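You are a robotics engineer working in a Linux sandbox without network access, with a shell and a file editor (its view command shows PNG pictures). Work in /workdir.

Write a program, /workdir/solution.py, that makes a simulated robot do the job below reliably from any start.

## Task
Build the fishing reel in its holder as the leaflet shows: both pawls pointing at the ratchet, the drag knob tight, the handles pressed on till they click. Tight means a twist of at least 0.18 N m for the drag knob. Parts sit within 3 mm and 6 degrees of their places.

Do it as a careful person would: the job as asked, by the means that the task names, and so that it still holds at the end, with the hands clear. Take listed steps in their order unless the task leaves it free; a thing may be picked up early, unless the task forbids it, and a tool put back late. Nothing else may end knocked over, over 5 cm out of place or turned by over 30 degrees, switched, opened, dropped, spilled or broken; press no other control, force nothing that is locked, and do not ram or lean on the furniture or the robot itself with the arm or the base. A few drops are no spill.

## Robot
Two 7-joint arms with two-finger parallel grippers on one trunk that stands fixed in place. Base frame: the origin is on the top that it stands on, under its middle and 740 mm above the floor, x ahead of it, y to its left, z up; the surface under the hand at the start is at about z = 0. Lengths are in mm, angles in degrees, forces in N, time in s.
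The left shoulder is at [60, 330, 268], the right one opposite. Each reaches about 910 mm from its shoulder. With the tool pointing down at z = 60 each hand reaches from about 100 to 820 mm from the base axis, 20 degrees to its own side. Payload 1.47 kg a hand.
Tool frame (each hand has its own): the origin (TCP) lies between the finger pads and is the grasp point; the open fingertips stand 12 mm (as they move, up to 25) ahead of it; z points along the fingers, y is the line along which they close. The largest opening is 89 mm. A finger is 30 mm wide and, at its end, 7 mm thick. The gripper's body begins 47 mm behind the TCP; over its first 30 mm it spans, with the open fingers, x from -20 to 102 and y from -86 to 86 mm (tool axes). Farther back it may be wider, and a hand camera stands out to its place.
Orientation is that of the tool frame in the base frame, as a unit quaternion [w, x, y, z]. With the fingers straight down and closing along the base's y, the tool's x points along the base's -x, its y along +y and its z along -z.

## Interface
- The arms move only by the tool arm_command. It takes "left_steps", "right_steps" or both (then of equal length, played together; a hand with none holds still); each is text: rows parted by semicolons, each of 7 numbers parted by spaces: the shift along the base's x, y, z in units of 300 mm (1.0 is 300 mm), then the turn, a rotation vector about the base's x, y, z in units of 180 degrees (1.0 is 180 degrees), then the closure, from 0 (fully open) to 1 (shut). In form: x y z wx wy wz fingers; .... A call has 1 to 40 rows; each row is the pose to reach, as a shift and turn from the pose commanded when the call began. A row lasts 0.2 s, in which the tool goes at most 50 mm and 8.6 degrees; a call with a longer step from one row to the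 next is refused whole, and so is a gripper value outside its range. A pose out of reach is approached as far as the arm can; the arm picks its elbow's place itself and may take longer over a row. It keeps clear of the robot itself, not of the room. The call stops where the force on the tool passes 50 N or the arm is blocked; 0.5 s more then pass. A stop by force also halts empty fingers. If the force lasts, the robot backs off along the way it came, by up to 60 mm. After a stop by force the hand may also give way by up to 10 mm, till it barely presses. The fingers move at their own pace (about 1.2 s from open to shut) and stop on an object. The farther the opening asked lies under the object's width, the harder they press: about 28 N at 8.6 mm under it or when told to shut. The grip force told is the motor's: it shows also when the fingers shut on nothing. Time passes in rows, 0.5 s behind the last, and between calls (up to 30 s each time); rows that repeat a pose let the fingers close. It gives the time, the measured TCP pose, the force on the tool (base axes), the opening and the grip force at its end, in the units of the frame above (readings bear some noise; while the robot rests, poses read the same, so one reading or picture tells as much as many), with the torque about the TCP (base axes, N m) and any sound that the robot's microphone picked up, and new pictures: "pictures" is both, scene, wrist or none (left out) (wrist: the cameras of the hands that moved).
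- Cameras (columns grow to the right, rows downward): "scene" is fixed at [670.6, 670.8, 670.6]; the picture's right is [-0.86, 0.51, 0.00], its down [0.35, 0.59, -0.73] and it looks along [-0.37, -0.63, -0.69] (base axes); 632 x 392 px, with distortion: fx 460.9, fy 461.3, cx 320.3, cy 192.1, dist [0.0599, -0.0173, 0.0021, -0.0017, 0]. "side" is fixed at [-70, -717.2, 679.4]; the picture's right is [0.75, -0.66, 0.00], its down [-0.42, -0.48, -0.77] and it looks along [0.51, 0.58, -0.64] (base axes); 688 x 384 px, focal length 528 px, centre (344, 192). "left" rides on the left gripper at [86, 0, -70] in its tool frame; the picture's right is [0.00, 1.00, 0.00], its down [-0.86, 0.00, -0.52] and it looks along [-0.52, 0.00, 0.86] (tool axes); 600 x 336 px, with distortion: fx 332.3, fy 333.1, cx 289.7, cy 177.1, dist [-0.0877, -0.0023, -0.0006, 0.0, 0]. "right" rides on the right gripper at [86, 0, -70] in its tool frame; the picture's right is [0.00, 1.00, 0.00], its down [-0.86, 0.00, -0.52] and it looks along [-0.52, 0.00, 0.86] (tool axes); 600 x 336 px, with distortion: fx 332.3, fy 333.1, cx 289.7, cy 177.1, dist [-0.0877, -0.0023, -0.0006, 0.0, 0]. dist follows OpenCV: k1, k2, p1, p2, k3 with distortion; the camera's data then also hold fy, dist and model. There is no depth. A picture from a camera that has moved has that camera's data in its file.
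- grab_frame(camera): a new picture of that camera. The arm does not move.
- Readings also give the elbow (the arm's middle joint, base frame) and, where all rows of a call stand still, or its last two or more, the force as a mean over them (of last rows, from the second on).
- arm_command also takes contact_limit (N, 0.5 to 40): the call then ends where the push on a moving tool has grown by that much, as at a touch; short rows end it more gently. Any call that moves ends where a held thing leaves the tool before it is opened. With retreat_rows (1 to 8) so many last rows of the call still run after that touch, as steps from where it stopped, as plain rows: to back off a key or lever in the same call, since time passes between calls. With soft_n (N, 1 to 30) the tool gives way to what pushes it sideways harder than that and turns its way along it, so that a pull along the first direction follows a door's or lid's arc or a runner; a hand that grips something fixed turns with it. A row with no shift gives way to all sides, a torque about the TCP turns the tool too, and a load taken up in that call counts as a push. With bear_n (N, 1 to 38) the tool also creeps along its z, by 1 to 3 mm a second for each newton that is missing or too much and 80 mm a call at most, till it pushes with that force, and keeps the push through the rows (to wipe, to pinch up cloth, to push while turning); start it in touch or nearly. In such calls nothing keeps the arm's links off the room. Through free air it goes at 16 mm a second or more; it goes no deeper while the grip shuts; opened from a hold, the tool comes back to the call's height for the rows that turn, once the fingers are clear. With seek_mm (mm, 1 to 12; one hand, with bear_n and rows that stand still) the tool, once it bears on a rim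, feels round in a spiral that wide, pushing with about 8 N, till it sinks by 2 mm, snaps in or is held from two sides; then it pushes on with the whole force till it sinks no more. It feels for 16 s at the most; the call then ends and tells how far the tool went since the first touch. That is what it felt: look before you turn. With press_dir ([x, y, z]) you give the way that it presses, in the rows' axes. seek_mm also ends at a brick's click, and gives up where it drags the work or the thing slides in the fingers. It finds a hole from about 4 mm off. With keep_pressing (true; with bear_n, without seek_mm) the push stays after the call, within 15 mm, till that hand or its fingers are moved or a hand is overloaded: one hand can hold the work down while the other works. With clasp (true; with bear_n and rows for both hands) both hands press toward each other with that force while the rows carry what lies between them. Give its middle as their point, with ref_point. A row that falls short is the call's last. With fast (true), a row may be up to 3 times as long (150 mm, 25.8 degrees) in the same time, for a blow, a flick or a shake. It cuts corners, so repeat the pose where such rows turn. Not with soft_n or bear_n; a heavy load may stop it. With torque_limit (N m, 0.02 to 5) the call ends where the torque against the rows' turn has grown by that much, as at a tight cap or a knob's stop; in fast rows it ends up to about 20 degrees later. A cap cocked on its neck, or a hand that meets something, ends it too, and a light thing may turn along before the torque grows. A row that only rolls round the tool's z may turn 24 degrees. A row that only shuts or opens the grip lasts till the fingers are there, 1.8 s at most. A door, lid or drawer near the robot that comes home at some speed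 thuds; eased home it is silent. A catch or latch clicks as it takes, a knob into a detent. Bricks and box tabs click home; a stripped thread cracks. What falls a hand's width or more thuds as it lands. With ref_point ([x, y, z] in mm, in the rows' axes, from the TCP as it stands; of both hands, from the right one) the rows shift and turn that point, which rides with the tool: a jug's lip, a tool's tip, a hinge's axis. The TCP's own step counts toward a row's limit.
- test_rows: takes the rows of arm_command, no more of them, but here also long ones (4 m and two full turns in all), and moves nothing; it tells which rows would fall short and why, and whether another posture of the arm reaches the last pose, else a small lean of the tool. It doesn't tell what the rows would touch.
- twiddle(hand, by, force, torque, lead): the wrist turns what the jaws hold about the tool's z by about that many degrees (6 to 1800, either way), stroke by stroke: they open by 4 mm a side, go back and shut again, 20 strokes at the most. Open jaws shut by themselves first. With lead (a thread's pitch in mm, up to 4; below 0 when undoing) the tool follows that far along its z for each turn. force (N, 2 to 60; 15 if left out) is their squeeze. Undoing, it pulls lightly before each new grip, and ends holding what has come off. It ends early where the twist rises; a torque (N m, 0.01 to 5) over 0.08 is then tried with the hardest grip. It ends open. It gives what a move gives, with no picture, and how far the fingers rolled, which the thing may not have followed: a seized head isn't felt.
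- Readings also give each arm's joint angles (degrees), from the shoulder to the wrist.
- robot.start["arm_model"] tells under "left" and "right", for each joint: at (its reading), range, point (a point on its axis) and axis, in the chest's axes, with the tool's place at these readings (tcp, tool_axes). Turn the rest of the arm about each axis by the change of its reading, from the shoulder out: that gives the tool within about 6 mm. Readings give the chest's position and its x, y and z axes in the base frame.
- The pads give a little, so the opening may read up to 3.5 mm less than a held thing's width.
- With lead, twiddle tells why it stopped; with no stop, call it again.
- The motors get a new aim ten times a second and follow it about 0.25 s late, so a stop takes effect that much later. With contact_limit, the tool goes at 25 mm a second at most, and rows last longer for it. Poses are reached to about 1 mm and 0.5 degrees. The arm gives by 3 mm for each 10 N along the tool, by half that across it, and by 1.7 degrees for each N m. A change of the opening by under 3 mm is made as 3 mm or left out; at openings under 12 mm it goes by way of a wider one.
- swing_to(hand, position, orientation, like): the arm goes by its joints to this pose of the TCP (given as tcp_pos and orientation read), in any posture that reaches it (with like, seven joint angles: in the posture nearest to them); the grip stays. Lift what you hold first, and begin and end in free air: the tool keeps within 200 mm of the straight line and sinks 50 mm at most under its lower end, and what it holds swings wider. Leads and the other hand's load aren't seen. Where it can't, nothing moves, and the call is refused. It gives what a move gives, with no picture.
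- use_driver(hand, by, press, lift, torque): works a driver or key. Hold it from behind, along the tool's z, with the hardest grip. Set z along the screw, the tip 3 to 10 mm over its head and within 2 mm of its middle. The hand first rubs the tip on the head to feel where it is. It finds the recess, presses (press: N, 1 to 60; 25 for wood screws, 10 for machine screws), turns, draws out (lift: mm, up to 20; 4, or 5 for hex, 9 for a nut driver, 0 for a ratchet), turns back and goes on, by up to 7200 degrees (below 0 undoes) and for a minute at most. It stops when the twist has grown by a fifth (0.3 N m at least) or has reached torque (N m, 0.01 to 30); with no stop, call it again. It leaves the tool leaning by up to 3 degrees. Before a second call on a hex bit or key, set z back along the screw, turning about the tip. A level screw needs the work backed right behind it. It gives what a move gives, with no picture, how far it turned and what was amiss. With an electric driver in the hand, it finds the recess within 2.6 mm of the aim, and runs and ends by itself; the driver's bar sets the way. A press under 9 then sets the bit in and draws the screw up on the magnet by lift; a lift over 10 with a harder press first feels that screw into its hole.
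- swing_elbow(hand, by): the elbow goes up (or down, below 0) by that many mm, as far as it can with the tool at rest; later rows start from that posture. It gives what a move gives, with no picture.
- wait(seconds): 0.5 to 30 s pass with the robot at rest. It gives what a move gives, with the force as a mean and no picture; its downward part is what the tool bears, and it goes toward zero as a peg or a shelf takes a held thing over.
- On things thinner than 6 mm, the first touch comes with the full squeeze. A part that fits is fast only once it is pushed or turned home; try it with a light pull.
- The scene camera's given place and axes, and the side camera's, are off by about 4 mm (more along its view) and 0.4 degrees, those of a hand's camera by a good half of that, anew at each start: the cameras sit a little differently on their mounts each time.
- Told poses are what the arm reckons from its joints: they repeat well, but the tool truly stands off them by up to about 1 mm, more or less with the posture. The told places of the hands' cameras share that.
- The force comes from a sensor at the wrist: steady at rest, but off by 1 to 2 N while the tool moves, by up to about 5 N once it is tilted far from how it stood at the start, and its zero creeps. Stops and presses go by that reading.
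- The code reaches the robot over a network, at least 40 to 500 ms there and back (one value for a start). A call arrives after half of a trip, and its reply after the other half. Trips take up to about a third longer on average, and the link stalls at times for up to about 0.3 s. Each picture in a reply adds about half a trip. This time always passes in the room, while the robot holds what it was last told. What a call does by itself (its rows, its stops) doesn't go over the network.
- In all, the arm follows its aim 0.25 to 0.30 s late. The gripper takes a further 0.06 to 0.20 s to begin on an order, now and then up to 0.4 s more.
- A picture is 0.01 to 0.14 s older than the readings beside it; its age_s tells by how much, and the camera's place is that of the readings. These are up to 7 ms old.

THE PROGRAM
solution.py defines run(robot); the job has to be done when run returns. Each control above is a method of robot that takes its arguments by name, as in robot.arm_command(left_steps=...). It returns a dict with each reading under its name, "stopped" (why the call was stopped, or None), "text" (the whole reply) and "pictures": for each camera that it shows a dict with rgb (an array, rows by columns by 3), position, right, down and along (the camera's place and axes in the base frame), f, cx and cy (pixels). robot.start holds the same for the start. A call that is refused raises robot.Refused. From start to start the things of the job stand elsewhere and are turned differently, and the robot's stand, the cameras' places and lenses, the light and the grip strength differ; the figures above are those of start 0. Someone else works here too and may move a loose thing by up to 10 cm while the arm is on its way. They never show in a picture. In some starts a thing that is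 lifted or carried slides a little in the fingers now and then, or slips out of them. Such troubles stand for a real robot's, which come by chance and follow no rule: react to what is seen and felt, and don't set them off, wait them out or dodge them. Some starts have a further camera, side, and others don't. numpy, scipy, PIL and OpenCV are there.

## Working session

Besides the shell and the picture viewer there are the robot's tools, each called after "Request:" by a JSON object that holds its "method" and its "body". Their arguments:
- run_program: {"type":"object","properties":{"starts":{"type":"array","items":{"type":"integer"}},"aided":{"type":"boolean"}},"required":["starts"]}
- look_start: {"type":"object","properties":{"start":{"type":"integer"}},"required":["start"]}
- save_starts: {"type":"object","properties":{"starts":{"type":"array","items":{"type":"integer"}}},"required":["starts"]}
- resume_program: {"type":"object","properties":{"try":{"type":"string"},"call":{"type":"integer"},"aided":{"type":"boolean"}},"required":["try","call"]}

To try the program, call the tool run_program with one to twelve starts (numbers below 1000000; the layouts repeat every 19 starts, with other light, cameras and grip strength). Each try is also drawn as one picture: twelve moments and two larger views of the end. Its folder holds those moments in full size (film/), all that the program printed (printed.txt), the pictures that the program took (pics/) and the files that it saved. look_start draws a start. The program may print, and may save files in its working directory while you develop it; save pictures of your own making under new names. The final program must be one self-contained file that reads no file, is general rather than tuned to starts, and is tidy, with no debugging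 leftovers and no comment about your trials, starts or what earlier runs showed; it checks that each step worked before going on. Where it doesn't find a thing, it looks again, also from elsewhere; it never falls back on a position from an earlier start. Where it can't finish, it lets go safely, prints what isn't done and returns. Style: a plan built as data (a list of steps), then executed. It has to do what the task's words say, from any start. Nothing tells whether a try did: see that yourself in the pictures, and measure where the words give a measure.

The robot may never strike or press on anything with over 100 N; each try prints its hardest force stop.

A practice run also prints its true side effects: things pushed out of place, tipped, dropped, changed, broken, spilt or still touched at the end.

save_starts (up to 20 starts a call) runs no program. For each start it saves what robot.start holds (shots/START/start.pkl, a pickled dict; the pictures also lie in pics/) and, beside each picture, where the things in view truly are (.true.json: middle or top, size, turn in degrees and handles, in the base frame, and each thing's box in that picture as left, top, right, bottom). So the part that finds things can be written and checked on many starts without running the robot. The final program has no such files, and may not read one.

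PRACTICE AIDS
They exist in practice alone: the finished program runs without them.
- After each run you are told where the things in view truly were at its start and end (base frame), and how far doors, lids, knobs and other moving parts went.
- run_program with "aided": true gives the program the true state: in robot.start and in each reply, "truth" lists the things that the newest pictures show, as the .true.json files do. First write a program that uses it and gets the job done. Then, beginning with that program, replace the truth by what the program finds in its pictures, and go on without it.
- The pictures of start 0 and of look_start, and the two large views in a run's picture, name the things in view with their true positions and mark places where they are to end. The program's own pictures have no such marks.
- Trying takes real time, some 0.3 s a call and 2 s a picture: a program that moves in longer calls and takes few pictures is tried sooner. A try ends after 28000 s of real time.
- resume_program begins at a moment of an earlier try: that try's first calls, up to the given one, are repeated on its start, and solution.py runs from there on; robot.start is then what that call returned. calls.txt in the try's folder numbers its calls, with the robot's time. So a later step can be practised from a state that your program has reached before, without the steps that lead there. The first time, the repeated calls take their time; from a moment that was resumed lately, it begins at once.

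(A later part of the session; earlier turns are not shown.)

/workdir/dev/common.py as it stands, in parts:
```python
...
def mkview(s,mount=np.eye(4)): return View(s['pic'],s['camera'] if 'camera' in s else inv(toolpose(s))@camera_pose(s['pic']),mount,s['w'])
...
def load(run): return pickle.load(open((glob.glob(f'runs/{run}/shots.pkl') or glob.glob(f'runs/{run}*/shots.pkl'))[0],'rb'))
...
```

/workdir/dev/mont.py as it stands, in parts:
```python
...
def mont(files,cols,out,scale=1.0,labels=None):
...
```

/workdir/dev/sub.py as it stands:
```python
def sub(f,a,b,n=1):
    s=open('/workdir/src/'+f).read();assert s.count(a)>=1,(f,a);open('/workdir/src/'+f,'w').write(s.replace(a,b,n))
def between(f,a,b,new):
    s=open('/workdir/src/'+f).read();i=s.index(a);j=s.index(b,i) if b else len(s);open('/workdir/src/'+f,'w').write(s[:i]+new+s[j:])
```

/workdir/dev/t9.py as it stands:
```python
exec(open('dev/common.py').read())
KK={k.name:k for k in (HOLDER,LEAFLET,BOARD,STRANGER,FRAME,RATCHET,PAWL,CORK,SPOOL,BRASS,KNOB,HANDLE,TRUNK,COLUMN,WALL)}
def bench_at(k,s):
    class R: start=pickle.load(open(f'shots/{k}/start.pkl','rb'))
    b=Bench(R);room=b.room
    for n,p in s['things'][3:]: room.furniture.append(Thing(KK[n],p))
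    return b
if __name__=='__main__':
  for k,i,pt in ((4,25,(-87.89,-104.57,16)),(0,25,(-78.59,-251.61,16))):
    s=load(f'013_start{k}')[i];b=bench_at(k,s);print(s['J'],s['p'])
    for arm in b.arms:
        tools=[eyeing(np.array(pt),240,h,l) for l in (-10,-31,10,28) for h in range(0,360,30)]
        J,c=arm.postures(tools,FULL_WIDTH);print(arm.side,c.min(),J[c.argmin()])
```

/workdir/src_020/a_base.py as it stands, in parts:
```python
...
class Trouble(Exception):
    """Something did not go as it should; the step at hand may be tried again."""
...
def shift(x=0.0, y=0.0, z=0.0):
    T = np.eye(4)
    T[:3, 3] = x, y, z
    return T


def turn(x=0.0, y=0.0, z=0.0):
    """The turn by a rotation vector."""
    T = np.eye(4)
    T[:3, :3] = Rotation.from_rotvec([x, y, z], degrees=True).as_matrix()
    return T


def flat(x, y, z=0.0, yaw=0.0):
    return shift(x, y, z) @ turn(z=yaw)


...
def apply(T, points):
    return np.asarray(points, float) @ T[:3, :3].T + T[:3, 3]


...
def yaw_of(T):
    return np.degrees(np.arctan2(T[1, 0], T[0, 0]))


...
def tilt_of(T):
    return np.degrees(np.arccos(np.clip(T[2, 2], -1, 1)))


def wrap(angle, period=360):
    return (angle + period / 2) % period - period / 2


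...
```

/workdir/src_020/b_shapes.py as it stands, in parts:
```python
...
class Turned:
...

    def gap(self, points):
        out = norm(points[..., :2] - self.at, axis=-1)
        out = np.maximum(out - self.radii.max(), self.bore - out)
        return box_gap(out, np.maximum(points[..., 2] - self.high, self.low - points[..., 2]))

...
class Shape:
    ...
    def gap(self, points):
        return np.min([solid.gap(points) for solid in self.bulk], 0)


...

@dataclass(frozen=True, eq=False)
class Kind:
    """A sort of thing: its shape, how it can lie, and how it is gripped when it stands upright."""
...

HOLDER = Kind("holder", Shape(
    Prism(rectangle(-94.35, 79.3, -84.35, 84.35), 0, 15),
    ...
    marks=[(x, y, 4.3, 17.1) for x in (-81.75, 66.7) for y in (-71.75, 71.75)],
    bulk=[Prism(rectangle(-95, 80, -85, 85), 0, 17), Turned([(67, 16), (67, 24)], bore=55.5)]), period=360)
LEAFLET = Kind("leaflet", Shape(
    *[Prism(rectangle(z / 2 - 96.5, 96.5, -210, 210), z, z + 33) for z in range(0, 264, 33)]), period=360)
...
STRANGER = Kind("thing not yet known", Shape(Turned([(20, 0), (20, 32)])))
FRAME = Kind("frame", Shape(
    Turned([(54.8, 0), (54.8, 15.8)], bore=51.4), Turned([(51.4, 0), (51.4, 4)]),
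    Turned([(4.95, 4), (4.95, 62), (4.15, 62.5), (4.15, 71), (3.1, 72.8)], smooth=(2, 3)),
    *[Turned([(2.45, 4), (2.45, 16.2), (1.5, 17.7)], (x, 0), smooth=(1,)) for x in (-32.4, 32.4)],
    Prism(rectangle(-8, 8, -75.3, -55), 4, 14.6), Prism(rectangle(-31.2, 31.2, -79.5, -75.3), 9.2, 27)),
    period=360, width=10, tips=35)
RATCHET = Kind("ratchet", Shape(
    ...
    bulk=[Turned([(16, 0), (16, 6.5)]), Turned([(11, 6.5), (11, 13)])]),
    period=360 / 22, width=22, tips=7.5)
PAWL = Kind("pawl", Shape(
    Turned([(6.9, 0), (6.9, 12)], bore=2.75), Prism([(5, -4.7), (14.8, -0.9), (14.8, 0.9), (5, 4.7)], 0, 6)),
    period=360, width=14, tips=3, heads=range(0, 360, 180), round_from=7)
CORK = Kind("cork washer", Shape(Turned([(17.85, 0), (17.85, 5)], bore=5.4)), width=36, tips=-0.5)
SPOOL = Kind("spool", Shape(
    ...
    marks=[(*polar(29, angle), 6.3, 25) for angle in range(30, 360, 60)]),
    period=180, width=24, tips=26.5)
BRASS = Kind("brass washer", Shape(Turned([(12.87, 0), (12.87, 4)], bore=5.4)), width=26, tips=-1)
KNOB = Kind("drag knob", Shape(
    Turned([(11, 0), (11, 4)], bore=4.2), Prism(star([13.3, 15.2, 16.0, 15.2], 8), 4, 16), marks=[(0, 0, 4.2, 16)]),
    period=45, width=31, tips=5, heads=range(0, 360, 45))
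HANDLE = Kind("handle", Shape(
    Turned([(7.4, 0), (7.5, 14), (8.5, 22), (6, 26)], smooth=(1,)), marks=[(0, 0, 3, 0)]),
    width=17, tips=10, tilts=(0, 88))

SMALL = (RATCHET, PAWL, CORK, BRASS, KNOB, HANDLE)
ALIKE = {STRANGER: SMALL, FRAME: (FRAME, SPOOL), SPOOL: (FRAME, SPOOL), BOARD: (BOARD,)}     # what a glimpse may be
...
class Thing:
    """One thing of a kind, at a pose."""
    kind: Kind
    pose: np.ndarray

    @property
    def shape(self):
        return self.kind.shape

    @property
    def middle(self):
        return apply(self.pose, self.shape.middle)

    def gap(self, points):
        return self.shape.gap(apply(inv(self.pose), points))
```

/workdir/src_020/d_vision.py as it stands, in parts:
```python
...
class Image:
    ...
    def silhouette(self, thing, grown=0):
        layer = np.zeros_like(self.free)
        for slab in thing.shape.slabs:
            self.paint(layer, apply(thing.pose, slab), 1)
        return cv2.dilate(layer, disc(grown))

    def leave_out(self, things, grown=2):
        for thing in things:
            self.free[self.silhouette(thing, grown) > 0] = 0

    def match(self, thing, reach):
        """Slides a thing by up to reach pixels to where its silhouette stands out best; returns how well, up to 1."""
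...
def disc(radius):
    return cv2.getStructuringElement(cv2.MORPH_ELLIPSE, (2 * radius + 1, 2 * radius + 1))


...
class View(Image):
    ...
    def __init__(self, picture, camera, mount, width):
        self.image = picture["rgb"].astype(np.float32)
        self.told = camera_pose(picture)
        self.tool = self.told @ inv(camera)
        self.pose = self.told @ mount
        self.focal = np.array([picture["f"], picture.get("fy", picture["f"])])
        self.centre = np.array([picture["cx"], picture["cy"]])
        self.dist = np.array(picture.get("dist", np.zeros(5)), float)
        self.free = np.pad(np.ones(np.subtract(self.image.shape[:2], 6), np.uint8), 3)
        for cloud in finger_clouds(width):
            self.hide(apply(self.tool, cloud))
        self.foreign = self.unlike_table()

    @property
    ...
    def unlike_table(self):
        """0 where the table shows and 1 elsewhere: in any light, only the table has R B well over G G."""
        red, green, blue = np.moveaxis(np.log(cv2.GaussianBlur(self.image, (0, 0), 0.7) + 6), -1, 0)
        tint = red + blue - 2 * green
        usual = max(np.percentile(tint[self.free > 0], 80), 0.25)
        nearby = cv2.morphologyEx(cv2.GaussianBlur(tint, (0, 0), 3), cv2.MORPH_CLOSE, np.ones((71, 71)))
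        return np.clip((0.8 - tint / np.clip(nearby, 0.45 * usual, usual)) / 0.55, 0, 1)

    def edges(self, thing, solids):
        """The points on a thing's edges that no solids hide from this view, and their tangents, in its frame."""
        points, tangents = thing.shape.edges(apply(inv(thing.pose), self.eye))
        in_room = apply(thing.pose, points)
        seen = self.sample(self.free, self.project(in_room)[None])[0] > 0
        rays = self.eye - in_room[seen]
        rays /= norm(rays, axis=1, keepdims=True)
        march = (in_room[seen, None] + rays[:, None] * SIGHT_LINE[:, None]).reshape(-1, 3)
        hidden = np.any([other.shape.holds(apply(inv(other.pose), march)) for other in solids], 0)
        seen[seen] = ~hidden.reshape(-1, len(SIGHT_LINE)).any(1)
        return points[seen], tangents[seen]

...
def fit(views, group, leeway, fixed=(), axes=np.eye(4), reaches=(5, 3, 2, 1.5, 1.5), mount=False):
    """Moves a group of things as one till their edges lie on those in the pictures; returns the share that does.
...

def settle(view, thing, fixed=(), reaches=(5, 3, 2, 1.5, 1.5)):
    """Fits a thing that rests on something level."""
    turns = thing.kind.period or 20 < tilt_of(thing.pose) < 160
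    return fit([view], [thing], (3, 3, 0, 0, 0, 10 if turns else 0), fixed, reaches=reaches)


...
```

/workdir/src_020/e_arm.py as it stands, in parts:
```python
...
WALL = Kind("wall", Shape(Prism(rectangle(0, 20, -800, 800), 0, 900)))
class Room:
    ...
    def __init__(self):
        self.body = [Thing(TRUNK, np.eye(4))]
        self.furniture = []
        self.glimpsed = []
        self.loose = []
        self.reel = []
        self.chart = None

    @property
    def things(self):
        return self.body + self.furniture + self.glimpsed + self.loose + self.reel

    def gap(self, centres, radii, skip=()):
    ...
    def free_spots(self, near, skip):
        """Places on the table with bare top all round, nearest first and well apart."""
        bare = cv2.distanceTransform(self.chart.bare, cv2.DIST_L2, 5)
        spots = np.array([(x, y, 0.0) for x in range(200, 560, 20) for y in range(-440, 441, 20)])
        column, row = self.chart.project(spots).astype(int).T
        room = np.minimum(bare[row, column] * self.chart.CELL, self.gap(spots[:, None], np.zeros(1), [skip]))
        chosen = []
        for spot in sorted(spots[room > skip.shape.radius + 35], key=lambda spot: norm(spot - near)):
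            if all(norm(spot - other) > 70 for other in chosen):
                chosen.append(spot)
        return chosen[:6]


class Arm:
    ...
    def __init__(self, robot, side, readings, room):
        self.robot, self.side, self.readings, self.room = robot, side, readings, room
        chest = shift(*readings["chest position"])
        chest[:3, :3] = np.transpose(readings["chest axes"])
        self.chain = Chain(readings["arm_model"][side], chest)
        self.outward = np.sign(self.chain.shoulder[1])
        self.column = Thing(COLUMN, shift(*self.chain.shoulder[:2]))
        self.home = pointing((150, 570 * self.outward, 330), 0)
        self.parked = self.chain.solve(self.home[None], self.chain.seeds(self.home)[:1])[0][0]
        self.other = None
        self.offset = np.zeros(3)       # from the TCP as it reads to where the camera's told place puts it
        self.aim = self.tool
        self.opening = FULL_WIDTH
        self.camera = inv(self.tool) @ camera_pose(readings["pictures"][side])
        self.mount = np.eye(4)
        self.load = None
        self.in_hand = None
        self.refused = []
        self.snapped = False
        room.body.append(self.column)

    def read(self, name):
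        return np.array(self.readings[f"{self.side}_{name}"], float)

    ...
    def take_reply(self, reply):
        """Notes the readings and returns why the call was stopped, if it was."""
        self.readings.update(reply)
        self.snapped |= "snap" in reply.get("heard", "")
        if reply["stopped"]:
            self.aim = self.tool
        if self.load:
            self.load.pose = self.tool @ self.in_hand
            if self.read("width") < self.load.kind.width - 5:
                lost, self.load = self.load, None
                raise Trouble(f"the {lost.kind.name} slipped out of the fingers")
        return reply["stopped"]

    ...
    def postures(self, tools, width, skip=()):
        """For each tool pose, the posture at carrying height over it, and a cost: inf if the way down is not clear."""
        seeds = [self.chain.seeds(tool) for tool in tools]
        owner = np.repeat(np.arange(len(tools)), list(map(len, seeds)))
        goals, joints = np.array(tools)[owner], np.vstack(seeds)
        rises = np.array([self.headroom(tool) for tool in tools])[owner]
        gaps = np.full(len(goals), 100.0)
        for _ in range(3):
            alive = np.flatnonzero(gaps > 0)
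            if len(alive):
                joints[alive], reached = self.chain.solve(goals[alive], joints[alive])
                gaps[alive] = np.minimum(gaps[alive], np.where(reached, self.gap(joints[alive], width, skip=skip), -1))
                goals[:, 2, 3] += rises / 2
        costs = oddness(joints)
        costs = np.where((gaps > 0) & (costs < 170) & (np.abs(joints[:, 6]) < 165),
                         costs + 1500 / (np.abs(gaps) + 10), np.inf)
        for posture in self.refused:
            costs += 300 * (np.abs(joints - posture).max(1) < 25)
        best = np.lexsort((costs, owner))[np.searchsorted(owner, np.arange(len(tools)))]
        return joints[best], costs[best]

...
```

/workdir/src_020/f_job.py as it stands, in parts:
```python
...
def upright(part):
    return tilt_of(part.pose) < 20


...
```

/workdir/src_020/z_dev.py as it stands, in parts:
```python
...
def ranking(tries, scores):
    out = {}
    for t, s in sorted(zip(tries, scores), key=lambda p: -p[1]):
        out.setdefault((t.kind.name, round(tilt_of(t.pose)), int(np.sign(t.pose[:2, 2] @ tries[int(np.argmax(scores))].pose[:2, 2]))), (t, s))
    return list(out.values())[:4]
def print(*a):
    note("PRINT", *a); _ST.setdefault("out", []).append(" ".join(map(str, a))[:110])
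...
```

View /tmp/m.png

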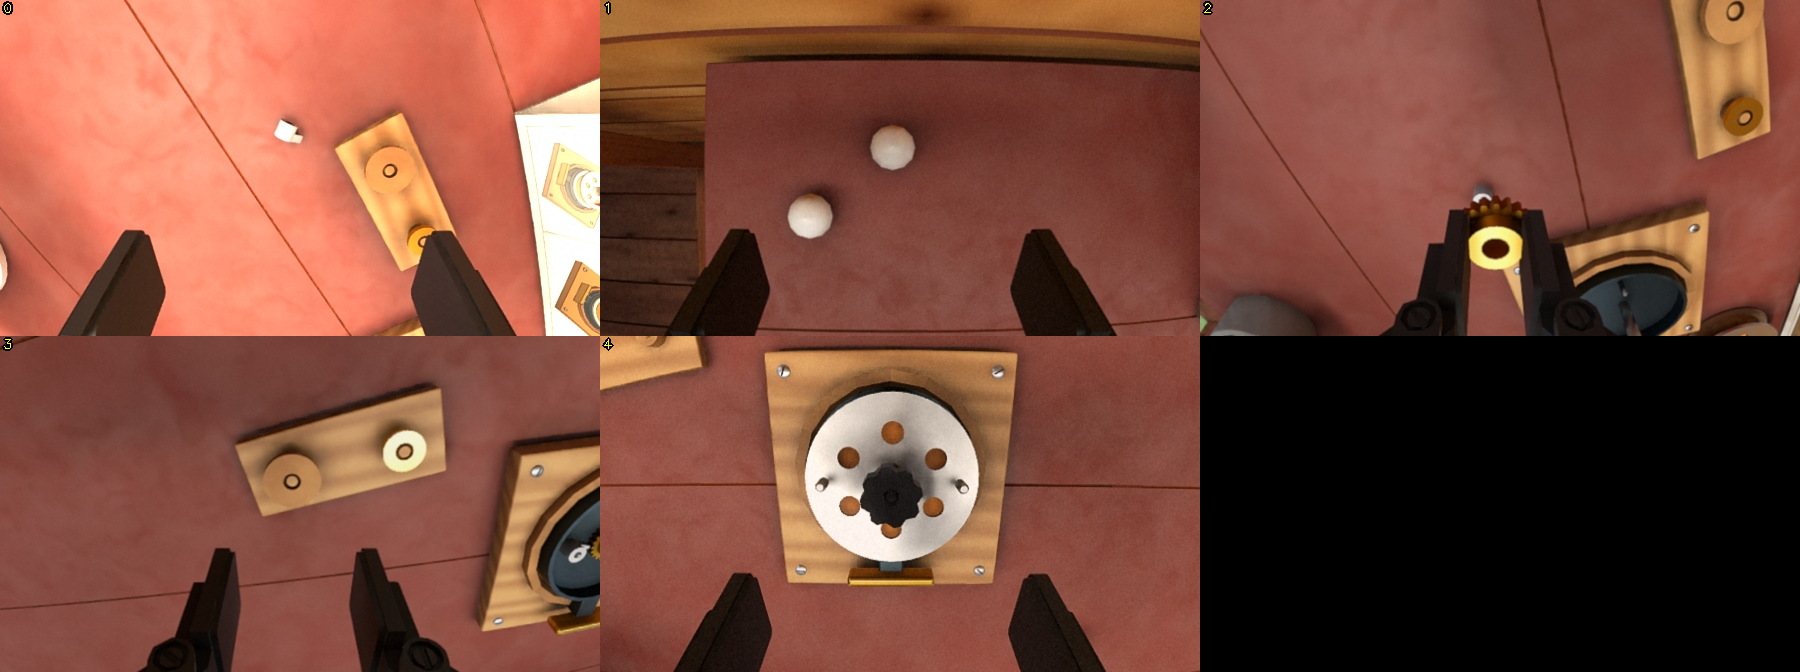

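```bash
cd /workdir && cat dev/t18.py; python3 dev/t18.py 020 2>&1 | cut -c1-170 | tail -40
```

```text
exec(open('dev/t9.py').read().split("if __name__")[0])
import re
class R: start=pickle.load(open('shots/0/start.pkl','rb'))
b=Bench(R);A={a.side:a for a in b.arms}
def feat(a,J):
    c,r=a.chain.balls(J,40.);g=a.column.gap(c)-r
    up=(norm(c[:,:3,None]-c[:,None,9:],axis=3)-r[:3,None]-r[9:]).min((1,2))
    return np.c_[g[:,5:12].min(1),g[:,12:15].min(1),g[:,15:].min(1),up,(b.room.body[0].gap(c)-r).min(1)]
ok=[]
for run in sorted(sum((glob.glob(f'runs/{n}_start*') for n in sys.argv[1:]),[])):
    seen=set()
    for l in open(run+'/log.txt'):
        v=[np.array(x.split(),float) for x in re.findall(r'\[([^\]]*)\]',l)] if ' went ' in l or ' refused ' in l else 0
        if ' went ' in l: s=l.split()[4];ok.append((feat(A[s],(v[0]+v[1])[None])[0],v[0]+v[1],v[1]))
        if ' refused ' in l and tuple(v[1].round()) not in seen:
            seen.add(tuple(v[1].round()));s=l.split()[4];f=feat(A[s],np.linspace(v[0],v[1],12));print(run[-7:],'REF',v[1].round().astype(int),'end',f[-1].round().astype(int),'path',f.min(0).round().astype(int),int(np.abs(v[0]-v[1]).max()))
F=np.array([o[0] for o in ok]);print(len(F))
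for j in range(5):
    for i in np.argsort(F[:,j])[:3]: print('ok',j,F[i].round().astype(int),ok[i][1].astype(int))
D=np.abs([o[2] for o in ok]).max(1);print('dev',np.percentile(D,[50,90,99,100]))
for i in np.argsort(-D)[:4]: print(ok[i][1].astype(int),ok[i][2])
start16 REF [ 76  -8 -15 137  81  -1 113] end [174 248 322 129 137] path [108  65  44  81  93] 81
start16 REF [ 21   0  10 136  68  12  -1] end [179 283 360 133 229] path [179 212 199 133 143] 67
start18 REF [ 50  11   0 120   0  49  36] end [217 389 379 163 172] path [216 261 345 159 155] 112
start18 REF [ 35  -9   7 121 -56  20  32] end [219 346 405 161 194] path [219 261 345 159 155] 56
start18 REF [ -76   21   36  155 -153  -58   17] end [131  67  19  78 219] path [131  67  19  78 219] 33
start18 REF [ -70   19   31  155 -152  -59   15] end [132  70  23  80 223] path [132  70  23  80 223] 5
_start3 REF [ -9  -9   1 142 -48  10  -3] end [160 265 338 120 248] path [160 244 301 120 247] 68
_start3 REF [-11 -18  11 148 -83  -3 -65] end [134 191 281 106 229] path [102  52  22  72 152] 83
_start3 REF [ 37  -6   0 141   0  46 -67] end [163 291 276 122 213] path [135 190 276 106 213] 85
_start7 REF [ 19 -14   6 137 -56  31   7] end [175 282 327 129 234] path [175 190 267 129 102] 59
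_start7 REF [ 27 -19   9 137 -86   5   8] end [178 241 327 130 199] path [178 190 267 130 102] 29
_start8 REF [ 74  58 -13  23  -8 125 141] end [186 534 451 256  66] path [186 388 343 167  66] 95
_start8 REF [ 72 -15 -21 140  75  -3   9] end [165 235 323 122 189] path [ 97  62  43  75 189] 137
_start8 REF [ 56   8   0 123   0  49 147] end [210 374 319 157 149] path [164 236 319 122 149] 135
_start8 REF [ 63  -3 -10 132  37  23  79] end [189 321 373 140 162] path [164 236 323 122 162] 67
_start8 REF [ 23 -22 -11 151  84  -4 -89] end [122 174 265 100 254] path [113  58  40  78 252] 83
_start8 REF [ 41 -15   0 149   0  46 -94] end [133 248 228 105 198] path [123 174 228 100 198] 84
_start9 REF [ -62  -24   35  145 -163  -56   52] end [146 101  83 112 162] path [116 101  83  96 147] 79
_start9 REF [ -54  -29   27  149 -123  -27   67] end [131 125 199 104 151] path [116 125 199  96 147] 39
1418
ok 0 [  4  93 140  26 186] [ 45 -48 -11 177 -45  30  62]
ok 0 [ 14 112 151  32 111] [ 48 -46  12 175 -26  32  69]
ok 0 [ 39 125 113  48 162] [ -29  -46    0  170    0   56 -120]
ok 1 [ 96  49  39  69 127] [  18  -28   20  158 -168  -48  100]
ok 1 [100  53  24  72 160] [ -58  -27   21  157 -167  -49  -62]
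ok 1 [104  54  17  51 243] [ 44 -19 -13 156 166 -56 -19]
ok 2 [104  54  17  51 243] [ 44 -19 -13 156 166 -56 -19]
ok 2 [100  53  24  72 160] [ -58  -27   21  157 -167  -49  -62]
ok 2 [131  72  24  80 226] [ -66   18   26  155 -150  -60   14]
ok 3 [  4  93 140  26 186] [ 45 -48 -11 177 -45  30  62]
ok 3 [ 14 112 151  32 111] [ 48 -46  12 175 -26  32  69]
ok 3 [ 39 125 113  48 162] [ -29  -46    0  170    0   56 -120]
ok 4 [133 244 259 105  17] [ 73 -12   6 149 -44  42 102]
ok 4 [ 82 156 133  76  27] [  75  -39   -3  161    9   61 -111]
ok 4 [ 58 151 131  60  30] [ 85 -38  -2 166  -2  52  85]
dev [ 1.  4. 10. 16.]
[  26   -3   16  135    1   47 -109] [-16.  -1.  16.   0.   1.   1.  -1.]
[ 26  -3  14 135   1  47 100] [-15.  -1.  14.  -0.   1.   1.  -1.]
[ 32   2  13 129  -1  49 -43] [-13.  -1.  13.  -1.  -1.   2.   0.]
[ 72  70 -25  26  -1 102 -60] [  3.  -1. -12.   3.  11.  -1.  -2.]
```

```bash
cd /workdir && cat > /tmp/s1.py <<'EOF'
import re,glob,collections,numpy as np
D=collections.defaultdict(list)
for f in glob.glob('runs/020_start*/log.txt')+glob.glob('runs/019_start*/log.txt'):
    for l in open(f):
        if ' recognise ' in l:
            m=re.findall(r'\[([a-z ]+)\[(\S+) (\S+) \S+ y(\S+) t(\S+)\] (\S+)\]',l)
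            if m:
                n,x,y,_,t,s=m[0];far=float(x)>560 and float(y)>390
                D['BOB' if far else n+t].append((float(s),float(m[1][5]) if len(m)>1 else 0))
        elif ' peg ' in l: D['peg'].append(tuple(sorted(map(float,l.split('[')[1].split(']')[0].split()))[::-1]))
        elif ' pick look ' in l: D['pick '+l.split('pick look ')[1].split('[')[0]].append((float(l.split()[-1]),0))
        elif ' check ' in l: D['check '+l.split('check ')[1].split('[')[0]].append((float(l.split('] ')[1].split()[0]),0))
        elif ' knob ' in l and l.split()[3]=='knob': D['knobz'].append((float(l.split()[-1].strip(']')),float(l.split()[4])))
        elif ' gripped ' in l: D['w%d'%round(float(l.split()[4]))].append((float(l.split()[4]),float(l.split()[5])))
for k,v in sorted(D.items()):
    v=np.array(v);print(k,len(v),np.sort(v[:,0])[:3],'med',np.median(v[:,0]).round(2),'max',v[:,0].max(),'2nd max',v[:,1].max())
EOF
python3 /tmp/s1.py; python3 - <<'EOF'
import json,glob
for f in glob.glob('/workdir/shots/0/pics/*scene.true.json')+glob.glob('/workdir/shots/0/*scene.true.json'):
    j=json.load(open(f));j=j if isinstance(j,list) else j.get('things',j)
    for t in j:
        if 'bob' in t['name']: print(t)
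EOF
```

```text
Traceback (most recent call last):
  File "/tmp/s1.py", line 9, in <module>
    D['BOB' if far else n+t].append((float(s),float(m[1][5]) if len(m)>1 else 0))
                                     ~~~~~^^^
ValueError: could not convert string to float: '0.52]'
```

```bash
cd /workdir && sed -i 's/t(\\S+)\\\] (\\S+)\\\]/t(\\S+)\\] ([0-9.-]+)\\]/' /tmp/s1.py && python3 /tmp/s1.py; grep -rl "float\|bobber" shots/0 | head -3; python3 - <<'EOF'
import json,glob
for f in glob.glob('/workdir/shots/0/**/*scene*.true.json',recursive=True):
    j=json.load(open(f));j=j if isinstance(j,list) else j.get('things',j)
    print([(t['name'],t.get('size')) for t in j])
EOF
```

```text
[('reel frame', [110.0, 138.0, 73.0]), ('brass ratchet', [32.0, 32.0, 13.0]), ('steel pawl', [22.0, 14.0, 12.0]), ('steel pawl', [22.0, 14.0, 12.0]), ('cork washer', [36.0, 36.0, 5.0]), ('reel spool', [102.0, 102.0, 37.0]), ('brass washer', [26.0, 26.0, 4.0]), ('drag knob', [32.0, 32.0, 16.0]), ('reel handle', [17.0, 17.0, 26.0]), ('reel handle', [17.0, 17.0, 26.0]), ('fishing reel leaflet', [420.0, 193.0, 265.0]), ('peg board', [130.0, 56.0, 24.0])]Traceback (most recent call last):
  File "/tmp/s1.py", line 13, in <module>
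    elif ' knob ' in l and l.split()[3]=='knob': D['knobz'].append((float(l.split()[-1].strip(']')),float(l.split()[4])))
                                                                    ~~~~~^^^^^^^^^^^^^^^^^^^^^^^^^^
ValueError: could not convert string to float: ''
```

```bash
cd /workdir && sed -i "s/float(l.split()\[-1\].strip('\]'))/float(l.strip().strip(']').split()[-1])/" /tmp/s1.py && python3 /tmp/s1.py
```

```text
BOB 32 [0.26 0.27 0.28] med 0.33 max 0.36 2nd max 0.35
check brass washer 8 [0.74 0.75 0.75] med 0.78 max 0.83 2nd max 0.0
check cork washer 8 [0.86 0.88 0.89] med 0.9 max 0.91 2nd max 0.0
check drag knob 8 [0.69 0.69 0.75] med 0.76 max 0.79 2nd max 0.0
check frame 10 [0.71 0.75 0.75] med 0.82 max 0.84 2nd max 0.0
check handle 12 [0.66 0.72 0.74] med 0.75 max 0.81 2nd max 0.0
check pawl 17 [0.74 0.75 0.78] med 0.81 max 0.91 2nd max 0.0
check ratchet 9 [0.5  0.54 0.54] med 0.56 max 0.65 2nd max 0.0
check spool 9 [0.81 0.88 0.88] med 0.89 max 0.93 2nd max 0.0
drag knob0.0 31 [0.38 0.4  0.54] med 0.63 max 0.73 2nd max 0.39
frame0.0 13 [0.52 0.52 0.53] med 0.59 max 0.72 2nd max 0.0
handle0.0 12 [0.58 0.59 0.59] med 0.68 max 0.75 2nd max 0.13
handle88.0 61 [0.49 0.49 0.49] med 0.56 max 0.71 2nd max 0.53
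knobz 8 [59.69 59.89 60.45] med 60.67 max 61.56 2nd max 0.82
pawl0.0 54 [0.31 0.33 0.34] med 0.64 max 0.78 2nd max 0.32
peg 51 [0.26 0.54 0.54] med 455.0 max 535.0 2nd max 245.0
peg board0.0 9 [0.38 0.4  0.4 ] med 0.47 max 0.54 2nd max 0.0
pick brass washer 16 [0.74 0.76 0.77] med 0.82 max 0.9 2nd max 0.0
pick cork washer 16 [0.51 0.56 0.59] med 0.64 max 0.73 2nd max 0.0
pick drag knob 16 [0.78 0.79 0.82] med 0.88 max 0.9 2nd max 0.0
pick frame 26 [0.57 0.59 0.6 ] med 0.73 max 0.81 2nd max 0.0
pick handle 60 [0.   0.67 0.67] med 0.81 max 0.89 2nd max 0.0
pick pawl 42 [0.33 0.34 0.36] med 0.77 max 0.89 2nd max 0.0
pick ratchet 22 [0.51 0.52 0.53] med 0.58 max 0.66 2nd max 0.0
pick spool 20 [0.05 0.63 0.66] med 0.71 max 0.84 2nd max 0.0
ratchet0.0 12 [0.33 0.37 0.39] med 0.49 max 0.58 2nd max 0.41
spool0.0 9 [0.68 0.69 0.7 ] med 0.73 max 0.78 2nd max 0.21
w10 13 [9.5 9.6 9.6] med 9.7 max 10.1 2nd max 0.84
w12 3 [12. 12. 12.] med 12.0 max 12.0 2nd max 0.71
w14 18 [13.9 13.9 14. ] med 14.0 max 14.1 2nd max 1.05
w16 17 [16.3 16.3 16.3] med 16.4 max 16.5 2nd max 0.82
w17 11 [16.7 16.7 16.7] med 16.8 max 16.8 2nd max 2.25
w20 2 [20.3 20.4] med 20.35 max 20.4 2nd max 0.35
w21 1 [20.7] med 20.7 max 20.7 2nd max 0.25
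w22 8 [21.6 21.6 21.6] med 21.85 max 22.1 2nd max 0.59
w23 6 [23.  23.1 23.2] med 23.2 max 23.2 2nd max 0.82
w24 3 [24.  24.  24.1] med 24.0 max 24.1 2nd max 0.58
w25 3 [24.8 24.8 24.8] med 24.8 max 24.8 2nd max 0.64
w26 5 [25.9 25.9 25.9] med 25.9 max 26.0 2nd max 0.55
w31 6 [30.8 30.8 30.8] med 30.8 max 30.8 2nd max 0.58
w32 2 [32. 32.] med 32.0 max 32.0 2nd max 0.66
w35 6 [34.7 34.7 34.8] med 34.8 max 34.9 2nd max 0.84
w36 2 [36. 36.] med 36.0 max 36.0 2nd max 0.55
```

```bash
cd /workdir && cat > dev/t20.py <<'EOF'
exec(open('dev/t9.py').read().split("if __name__")[0])
import re,collections
def cases(runs):
    for run in sorted(sum((glob.glob(f'runs/{n}_start*') for n in runs),[])):
        S=None
        for l in open(run+'/log.txt'):
            if ' recognise ' in l:
                S=S or load(run[5:]);i=int(l.split()[1][1:])
                pt=np.array(l.split('recognise [')[1].split(']')[0].split(),float)
                m=re.findall(r'\[([a-z ]+)\[(\S+) (\S+) (\S+) y(\S+) t(\S+)\] ([0-9.-]+)\]',l)
                yield run[5:],S[i],i,pt,m
if __name__=='__main__':
    D=collections.defaultdict(list)
    for run,s,i,pt,m in cases(['019','020']):
        if not m: continue
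        n,x,y,z,yaw,t,sc=m[0];P=flat(float(x),float(y),float(z),float(yaw))@turn(y=float(t))
        v=mkview(s,s['mount']);th=Thing(KK[n],P);ins=cv2.erode(v.silhouette(th),disc(1))*v.free;ar=(v.silhouette(th,12)-v.silhouette(th,4))*v.free*(v.foreign<.3)
        if not ins.any() or not ar.any(): continue
        a=np.median(np.log(v.image[ins>0]+6),0);b=np.median(np.log(v.image[ar>0]+6),0)
        D['BOB' if float(x)>560 and float(y)>390 else n].append((*(a-b),a[0]-a[2],a[1]-a[2],(a-b)[1]-(a-b)[2],float(sc),run,i))
    for k,v in D.items():
        A=np.array([r[:7] for r in v]);print(k,len(v),'min',A.min(0),'max',A.max(0))
        if k in('drag knob','ratchet'): print([ (r[6],round(float(r[1]),1),r[7][4:],r[8]) for r in v if r[6]<.45])
EOF
python3 dev/t20.py
```

```text
frame 13 min [-0.63 -0.01  0.15 -0.27 -0.09 -0.19  0.52] max [-0.33  0.33  0.52  0.01  0.02 -0.14  0.72]
drag knob 31 min [-0.5  -0.07 -0.15  0.01 -0.01 -0.1   0.38] max [0.57 0.91 0.32 1.37 1.1  0.97 0.73]
[(0.38, 0.8, 'start0', 30), (0.4, 0.9, 'start18', 31)]
pawl 54 min [ 0.    0.48  0.66 -0.04 -0.03 -0.19  0.31] max [ 0.49  0.99  1.12  0.22  0.07 -0.07  0.78]
handle 73 min [ 0.    0.47  0.68  0.    0.   -0.21  0.49] max [0.63 1.1  1.03 0.49 0.33 0.14 0.75]
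BOB 32 min [ 0.46  0.98  1.03  0.09  0.03 -0.07  0.26] max [ 0.62  1.11  1.14  0.37  0.15 -0.01  0.36]
ratchet 12 min [-0.23 -0.16 -1.52  0.81  0.67  0.54  0.33] max [0.55 0.92 0.36 1.91 1.42 1.36 0.58]
[(0.39, 0.8, 'start0', 48), (0.33, 0.8, 'start3', 27), (0.37, 0.9, 'start7', 27)]
peg board 9 min [0.31 0.52 0.24 0.64 0.38 0.24 0.38] max [0.4  0.59 0.34 0.79 0.47 0.3  0.54]
spool 9 min [ 0.34  0.74  0.78  0.02  0.02 -0.16  0.68] max [ 0.71  1.23  1.39  0.23  0.12 -0.04  0.78]
```

```bash
cd /workdir && cat > /tmp/e2.py <<'EOF'
exec(open('dev/sub.py').read())
f='b_shapes.py'
between(f,'@dataclass(frozen=True, eq=False)\nclass Kind','HOLDER = Kind','''    def resting(self, pose):
        """The pose, shifted till the shape touches the table with its middle over the origin."""
        return shift(*-apply(pose, self.middle)[:2], -apply(pose, self.cloud)[:, 2].min()) @ pose
@@
@dataclass(frozen=True)
class Lie:
    """A way in which a part comes to rest other than upright, and how it is turned on from there."""
    tilt: float
    width: float                        # between the fingers
    reach: float                        # the height on its axis up to which the fingertips reach
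    then: float                         # the tilt at which it is let go
    spin: float = 0.0                   # its turn about its own axis


@dataclass(frozen=True, eq=False)
class Kind:
    """A sort of thing: how it looks, how it is gripped when it stands upright, and how else it can lie."""
    name: str
    shape: Shape
    period: float = 0                   # it looks the same after this turn; 0 if it is round
    tone: str = ""                      # yellow, dark or pale
    floor: float = 0.0                  # the height of a level face that a part can fall on
    width: float = 0.0                  # between the fingers
    tips: float = 0.0                   # the fingertips' height over its bottom
    heads: range = range(0, 360, 15)    # the hand's headings on it
    round_from: float = 0.0             # the height from which any heading would do
    lies: tuple = ()

    def yaws(self, step):
        """Turns about its axis at which it looks different."""
        return np.arange(0, self.period, min(step, self.period / 3)) if self.period else [0]

    def rests(self, upset):
        """Its poses at rest over the origin: a list of turns for upright and, if it may be upset, for each lie."""
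        for tilt, spin in [(0, 0)] + [(lie.tilt, lie.spin) for lie in self.lies if upset]:
            pose = self.shape.resting(turn(y=tilt) @ turn(z=spin))
            yaws = range(0, 360, 15) if tilt % 180 else self.yaws(min(15, 400 / self.shape.radius))
            yield [turn(z=yaw) @ pose for yaw in yaws]


''')
s=open('src/'+f).read();i=s.index('    def resting');j=s.index('@@\n');m=s[i:j];s=s[:i]+s[j+3:]
k='        return np.min([solid.gap(points) for solid in self.bulk], 0)\n';s=s.replace(k,k+'\n'+m);open('src/'+f,'w').write(s)
sub(f,'bore=55.5)]), period=360)','bore=55.5)]),\n    period=360, floor=15)')
sub(f,'period=360, width=10, tips=35','period=360, floor=4, width=10, tips=35')
sub(f,'period=360 / 22, width=22, tips=7.5)','period=360 / 22, tone="yellow", width=22, tips=7.5, lies=(Lie(90, 32, 0, 25), Lie(180, 32, 7, 89)))')
sub(f,'period=360, width=14, tips=3, heads=range(0, 360, 180), round_from=7)','''period=360, tone="pale", width=14, tips=3, heads=range(0, 360, 180), round_from=7,
    lies=(Lie(90, 14, 7.6, 25, spin=66), Lie(90, 14, 7.6, 25, spin=-66), Lie(180, 14, 8, 110)))''')
sub(f,'bore=5.4)), width=36','bore=5.4)), tone="yellow", width=36')
sub(f,'period=180, width=24','period=180, floor=25, width=24')
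sub(f,'bore=5.4)), width=26','bore=5.4)), tone="yellow", width=26')
sub(f,'period=45, width=31, tips=5, heads=range(0, 360, 45))','period=45, tone="dark", width=31, tips=5, heads=range(0, 360, 45), lies=(Lie(90, 31, 5, 25), Lie(180, 31, 12, 100)))')
sub(f,'width=17, tips=10, tilts=(0, 88))','tone="pale", width=17, tips=10, lies=(Lie(88, 17, 15, 0),))')
sub(f,'''    def gap(self, points):
        return self.shape.gap(apply(inv(self.pose), points))''','''    @property
    def lie(self):
        """How it lies, or None if it stands upright."""
        return next((lie for lie in self.kind.lies if abs(lie.tilt - tilt_of(self.pose)) < 45), None)

    @property
    def width(self):
        return (self.lie or self.kind).width

    def gap(self, points):
        return self.shape.gap(apply(inv(self.pose), points))''')

f='d_vision.py'
sub(f,'''        self.foreign = self.unlike_table()
''','''        self.levels = np.log(cv2.GaussianBlur(self.image, (0, 0), 0.7) + 6)
        self.foreign = self.unlike_table()
        self.table = np.median(self.levels[self.foreign <= self.foreign[self.free > 0].min() + 0.2], 0)
''')
sub(f,'np.moveaxis(np.log(cv2.GaussianBlur(self.image, (0, 0), 0.7) + 6), -1, 0)','np.moveaxis(self.levels, -1, 0)')
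sub(f,'''    def edges(self, thing, solids):''','''    def unlike(self, before):
        """1 where the picture differs from an earlier one from the same place, and 0 elsewhere."""
        then = before.levels + np.median(self.levels - before.levels, (0, 1))
        beyond = np.maximum(self.levels - cv2.dilate(then, disc(1)), cv2.erode(then, disc(1)) - self.levels)
        return np.clip(beyond.max(2) / 0.2 - 0.75, 0, 1)

    def tone(self, thing):
        """How a thing's colour stands to the table's."""
        inside = self.levels[self.silhouette(thing) * self.free > 0]
        _, green, blue = np.median(inside, 0) - self.table if len(inside) else np.zeros(3)
        return "yellow" if green - blue > 0.2 else "dark" if green < 0.45 else "pale"

    def edges(self, thing, solids):''')
between(f,'def settle(',None,'''def settle(views, thing, fixed=(), reaches=(5, 3, 2, 1.5, 1.5)):
    """Fits a thing that rests on something level."""
    return fit(views, [thing], (3, 3, 0, 0, 0, 10 if thing.kind.period or thing.lie else 0), fixed, reaches=reaches)


def recognise(views, point, kinds, upset, fixed=()):
    """The thing of one of the kinds that rests near a point, or None. Those that may be upset need not stand."""
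    tries = []
    for kind in kinds:
        for rests in kind.rests(kind in upset):
            things = [Thing(kind, shift(*point) @ rest) for rest in rests]
            tries += sorted(((views[0].match(thing, 24), thing) for thing in things), key=lambda pair: -pair[0])[:24]
    least = max(max(cover for cover, _ in tries) - 0.15, 0.35)
    tries = [thing for cover, thing in tries if cover > least]
    scores = [settle(views, thing, fixed) * views[0].match(thing, 0)
              * (1 if thing.kind.tone in ("", views[0].tone(thing)) else 0.65) for thing in tries]
    note("recognise", point, ranking(tries, scores), least)
    return tries[np.argmax(scores)] if tries and max(scores) > 0.3 else None
''')

f='e_arm.py'
sub(f,'''        self.chart = None

''','''        self.chart = None
        self.upset = {HANDLE}       # the kinds that need not stand upright
        self.fallen = None          # the kind of a part that has fallen and was not looked for yet
        self.portrait = None        # the last view of the reel with all in order, and the arm that took it

''')
sub(f,'''        chosen = []
        for spot in sorted(spots[room > skip.shape.radius + 35], key=lambda spot: norm(spot - near)):''','''        needed = np.clip(np.sort(room)[-12] - skip.shape.radius, 8, 35) + skip.shape.radius
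        chosen = []
        for spot in sorted(spots[room >= needed], key=lambda spot: norm(spot - near)):''')
sub(f,'''        self.in_hand = None
''','''        self.in_hand = None
        self.taken_as = None            # the load as it lay when it was picked up
''')
sub(f,'''            if self.read("width") < self.load.kind.width - 5:
                lost, self.load = self.load, None
                raise Trouble(f"the {lost.kind.name} slipped out of the fingers")''','''            if self.read("width") < self.taken_as.width - 5:
                self.room.fallen, self.load = self.load.kind, None
                raise Trouble(f"the {self.room.fallen.name} slipped out of the fingers")''')
sub(f,'''            costs += 300 * (np.abs(joints - posture).max(1) < 25)''','''            costs[np.abs(joints - posture).max(1) < 25] = np.inf''')
EOF
python3 /tmp/e2.py && cat > dev/t21.py <<'EOF'
exec(open('dev/t20.py').read().split("if __name__")[0])
exec('def ranking'+open('src/z_dev.py').read().split('def ranking')[1].split('def print')[0])
R={}
def note(*a): R['a']=a
D=collections.defaultdict(list);t0=time.time()
for run,s,i,pt,m in cases(sys.argv[1:]):
    if not m or m[0][0]=='peg board': continue
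    big=m[0][0] in('frame','spool')
    if m[0][0] in('handle',) and i%3: continue
    v=mkview(s,s['mount'])
    v.leave_out([Thing(KK[n],p) for n,p in s['things'] if KK[n] not in(STRANGER,WALL) and norm(apply(p,KK[n].shape.middle)[:2]-pt[:2])>1])
    r=recognise([v],np.r_[pt[:2],0],ALIKE[FRAME] if big else SMALL,{HANDLE});rk=R['a'][2]
    bob=float(m[0][1])>560 and float(m[0][2])>390
    n='BOB' if bob else r.kind.name if r else 'None'
    D[n].append((rk[0][1],rk[1][1] if len(rk)>1 else 0,v.tone(rk[0][0])))
    if not bob and(n!=m[0][0] or big and abs(wrap(yaw_of(r.pose)-float(m[0][4]),r.kind.period))>10): print(run,i,m[0][0],m[0][4],'->',n,r and round(yaw_of(r.pose)),round(rk[0][1],2))
for k,v in D.items(): print(k,len(v),np.sort([a[0] for a in v])[[0,min(1,len(v)-1),-1]],'margin',round(min(a[0]-a[1] for a in v),2),collections.Counter(a[2] for a in v))
print(time.time()-t0)
EOF
python3 dev/t21.py 020
```

```text
Traceback (most recent call last):
  File "/workdir/dev/t21.py", line 1, in <module>
    exec(open('dev/t20.py').read().split("if __name__")[0])
    ~~~~^^^^^^^^^^^^^^^^^^^^^^^^^^^^^^^^^^^^^^^^^^^^^^^^^^^
  File "<string>", line 1
    exec(open('dev/t9.py').read().split("
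                                        ^
SyntaxError: unterminated string literal (detected at line 1)
```

```bash
cd /workdir && sed -i "1s/.*/exec(open('dev\/t20.py').read().rsplit('if __name__',1)[0])/" dev/t21.py && python3 dev/t21.py 020
```

```text
020_start0 30 drag knob 16.1 -> ratchet 12 0.4
020_start10 20 frame 57.6 -> frame -122 0.55
020_start18 20 frame -62.8 -> frame 117 0.58
020_start18 31 drag knob 28.4 -> ratchet 10 0.41
020_start3 20 frame -30.3 -> frame 150 0.55
020_start9 20 frame -36.1 -> frame 144 0.59
frame 13 [0.55 0.55 0.72] margin 0.55 Counter({'dark': 13})
drag knob 29 [0.54 0.56 0.73] margin 0.4 Counter({'dark': 29})
pawl 54 [0.31 0.33 0.78] margin 0.21 Counter({'pale': 52, 'dark': 2})
ratchet 14 [0.33 0.39 0.59] margin 0.1 Counter({'yellow': 14})
BOB 32 [0.17 0.18 0.24] margin 0.01 Counter({'pale': 32})
spool 9 [0.68 0.69 0.78] margin 0.47 Counter({'pale': 9})
handle 24 [0.49 0.49 0.7 ] margin 0.08 Counter({'pale': 24})
89.26069498062134
```

```bash
cd /workdir && cat > /tmp/v2.py <<'EOF'
exec(open('dev/t20.py').read().rsplit('if __name__',1)[0])
ims=[]
for run,s,i,pt,m in cases(['020']):
    if m and m[0][0]=='frame' and run[9:] in('10','18','3','9','4','16') and i<22:
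        v=mkview(s,s['mount'])
        v.leave_out([Thing(KK[n],p) for n,p in s['things'] if KK[n] not in(STRANGER,WALL) and norm(apply(p,KK[n].shape.middle)[:2]-pt[:2])>1])
        T=[Thing(FRAME,flat(*pt[:2],0,y)) for y in range(0,360,10)];c=[v.match(t,24) for t in T]
        g=[p for n,p in s['things'] if n=='frame']
        print(run,m[0][4],'glimpse',[round(yaw_of(p)) for p in g],' '.join('%d'%(100*x) for x in c))
        im=v.image[...,::-1].astype(np.uint8).copy();im[v.free==0]//=2
        ims+=[im,cv2.cvtColor((v.foreign*255).astype(np.uint8),cv2.COLOR_GRAY2BGR)]
mont(ims,4,'/tmp/m.png',.75)
EOF
python3 /tmp/v2.py
```

```text
020_start10 57.6 glimpse [54] 82 82 78 76 73 73 74 71 76 77 80 82 81 81 81 81 82 81 81 82 82 81 82 82 82 82 82 81 82 82 81 82 82 81 82 82
020_start16 -74.6 glimpse [108] 77 80 79 79 80 82 81 79 77 74 71 80 72 73 77 78 81 81 81 82 82 81 82 82 82 82 82 81 81 82 81 81 82 81 80 79
020_start18 -62.8 glimpse [-66] 82 82 82 82 82 82 82 82 81 82 82 82 82 82 82 82 83 82 82 82 82 82 82 82 82 82 79 77 72 72 73 72 75 78 81 82
020_start3 -30.3 glimpse [-30] 78 79 82 82 82 82 82 82 83 83 83 83 83 83 83 83 83 83 83 83 83 83 83 83 83 83 83 83 83 80 78 75 72 80 72 75
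020_start4 134.0 glimpse [-36] 80 83 83 83 83 83 83 84 84 84 84 84 84 84 84 84 84 84 83 83 83 83 83 83 83 83 83 84 81 79 77 73 78 73 75 78
020_start9 -36.1 glimpse [144] 83 83 83 83 83 84 83 84 84 84 82 80 77 73 77 77 74 79 80 82 83 83 84 84 84 84 84 84 84 84 84 84 84 83 84 83
```

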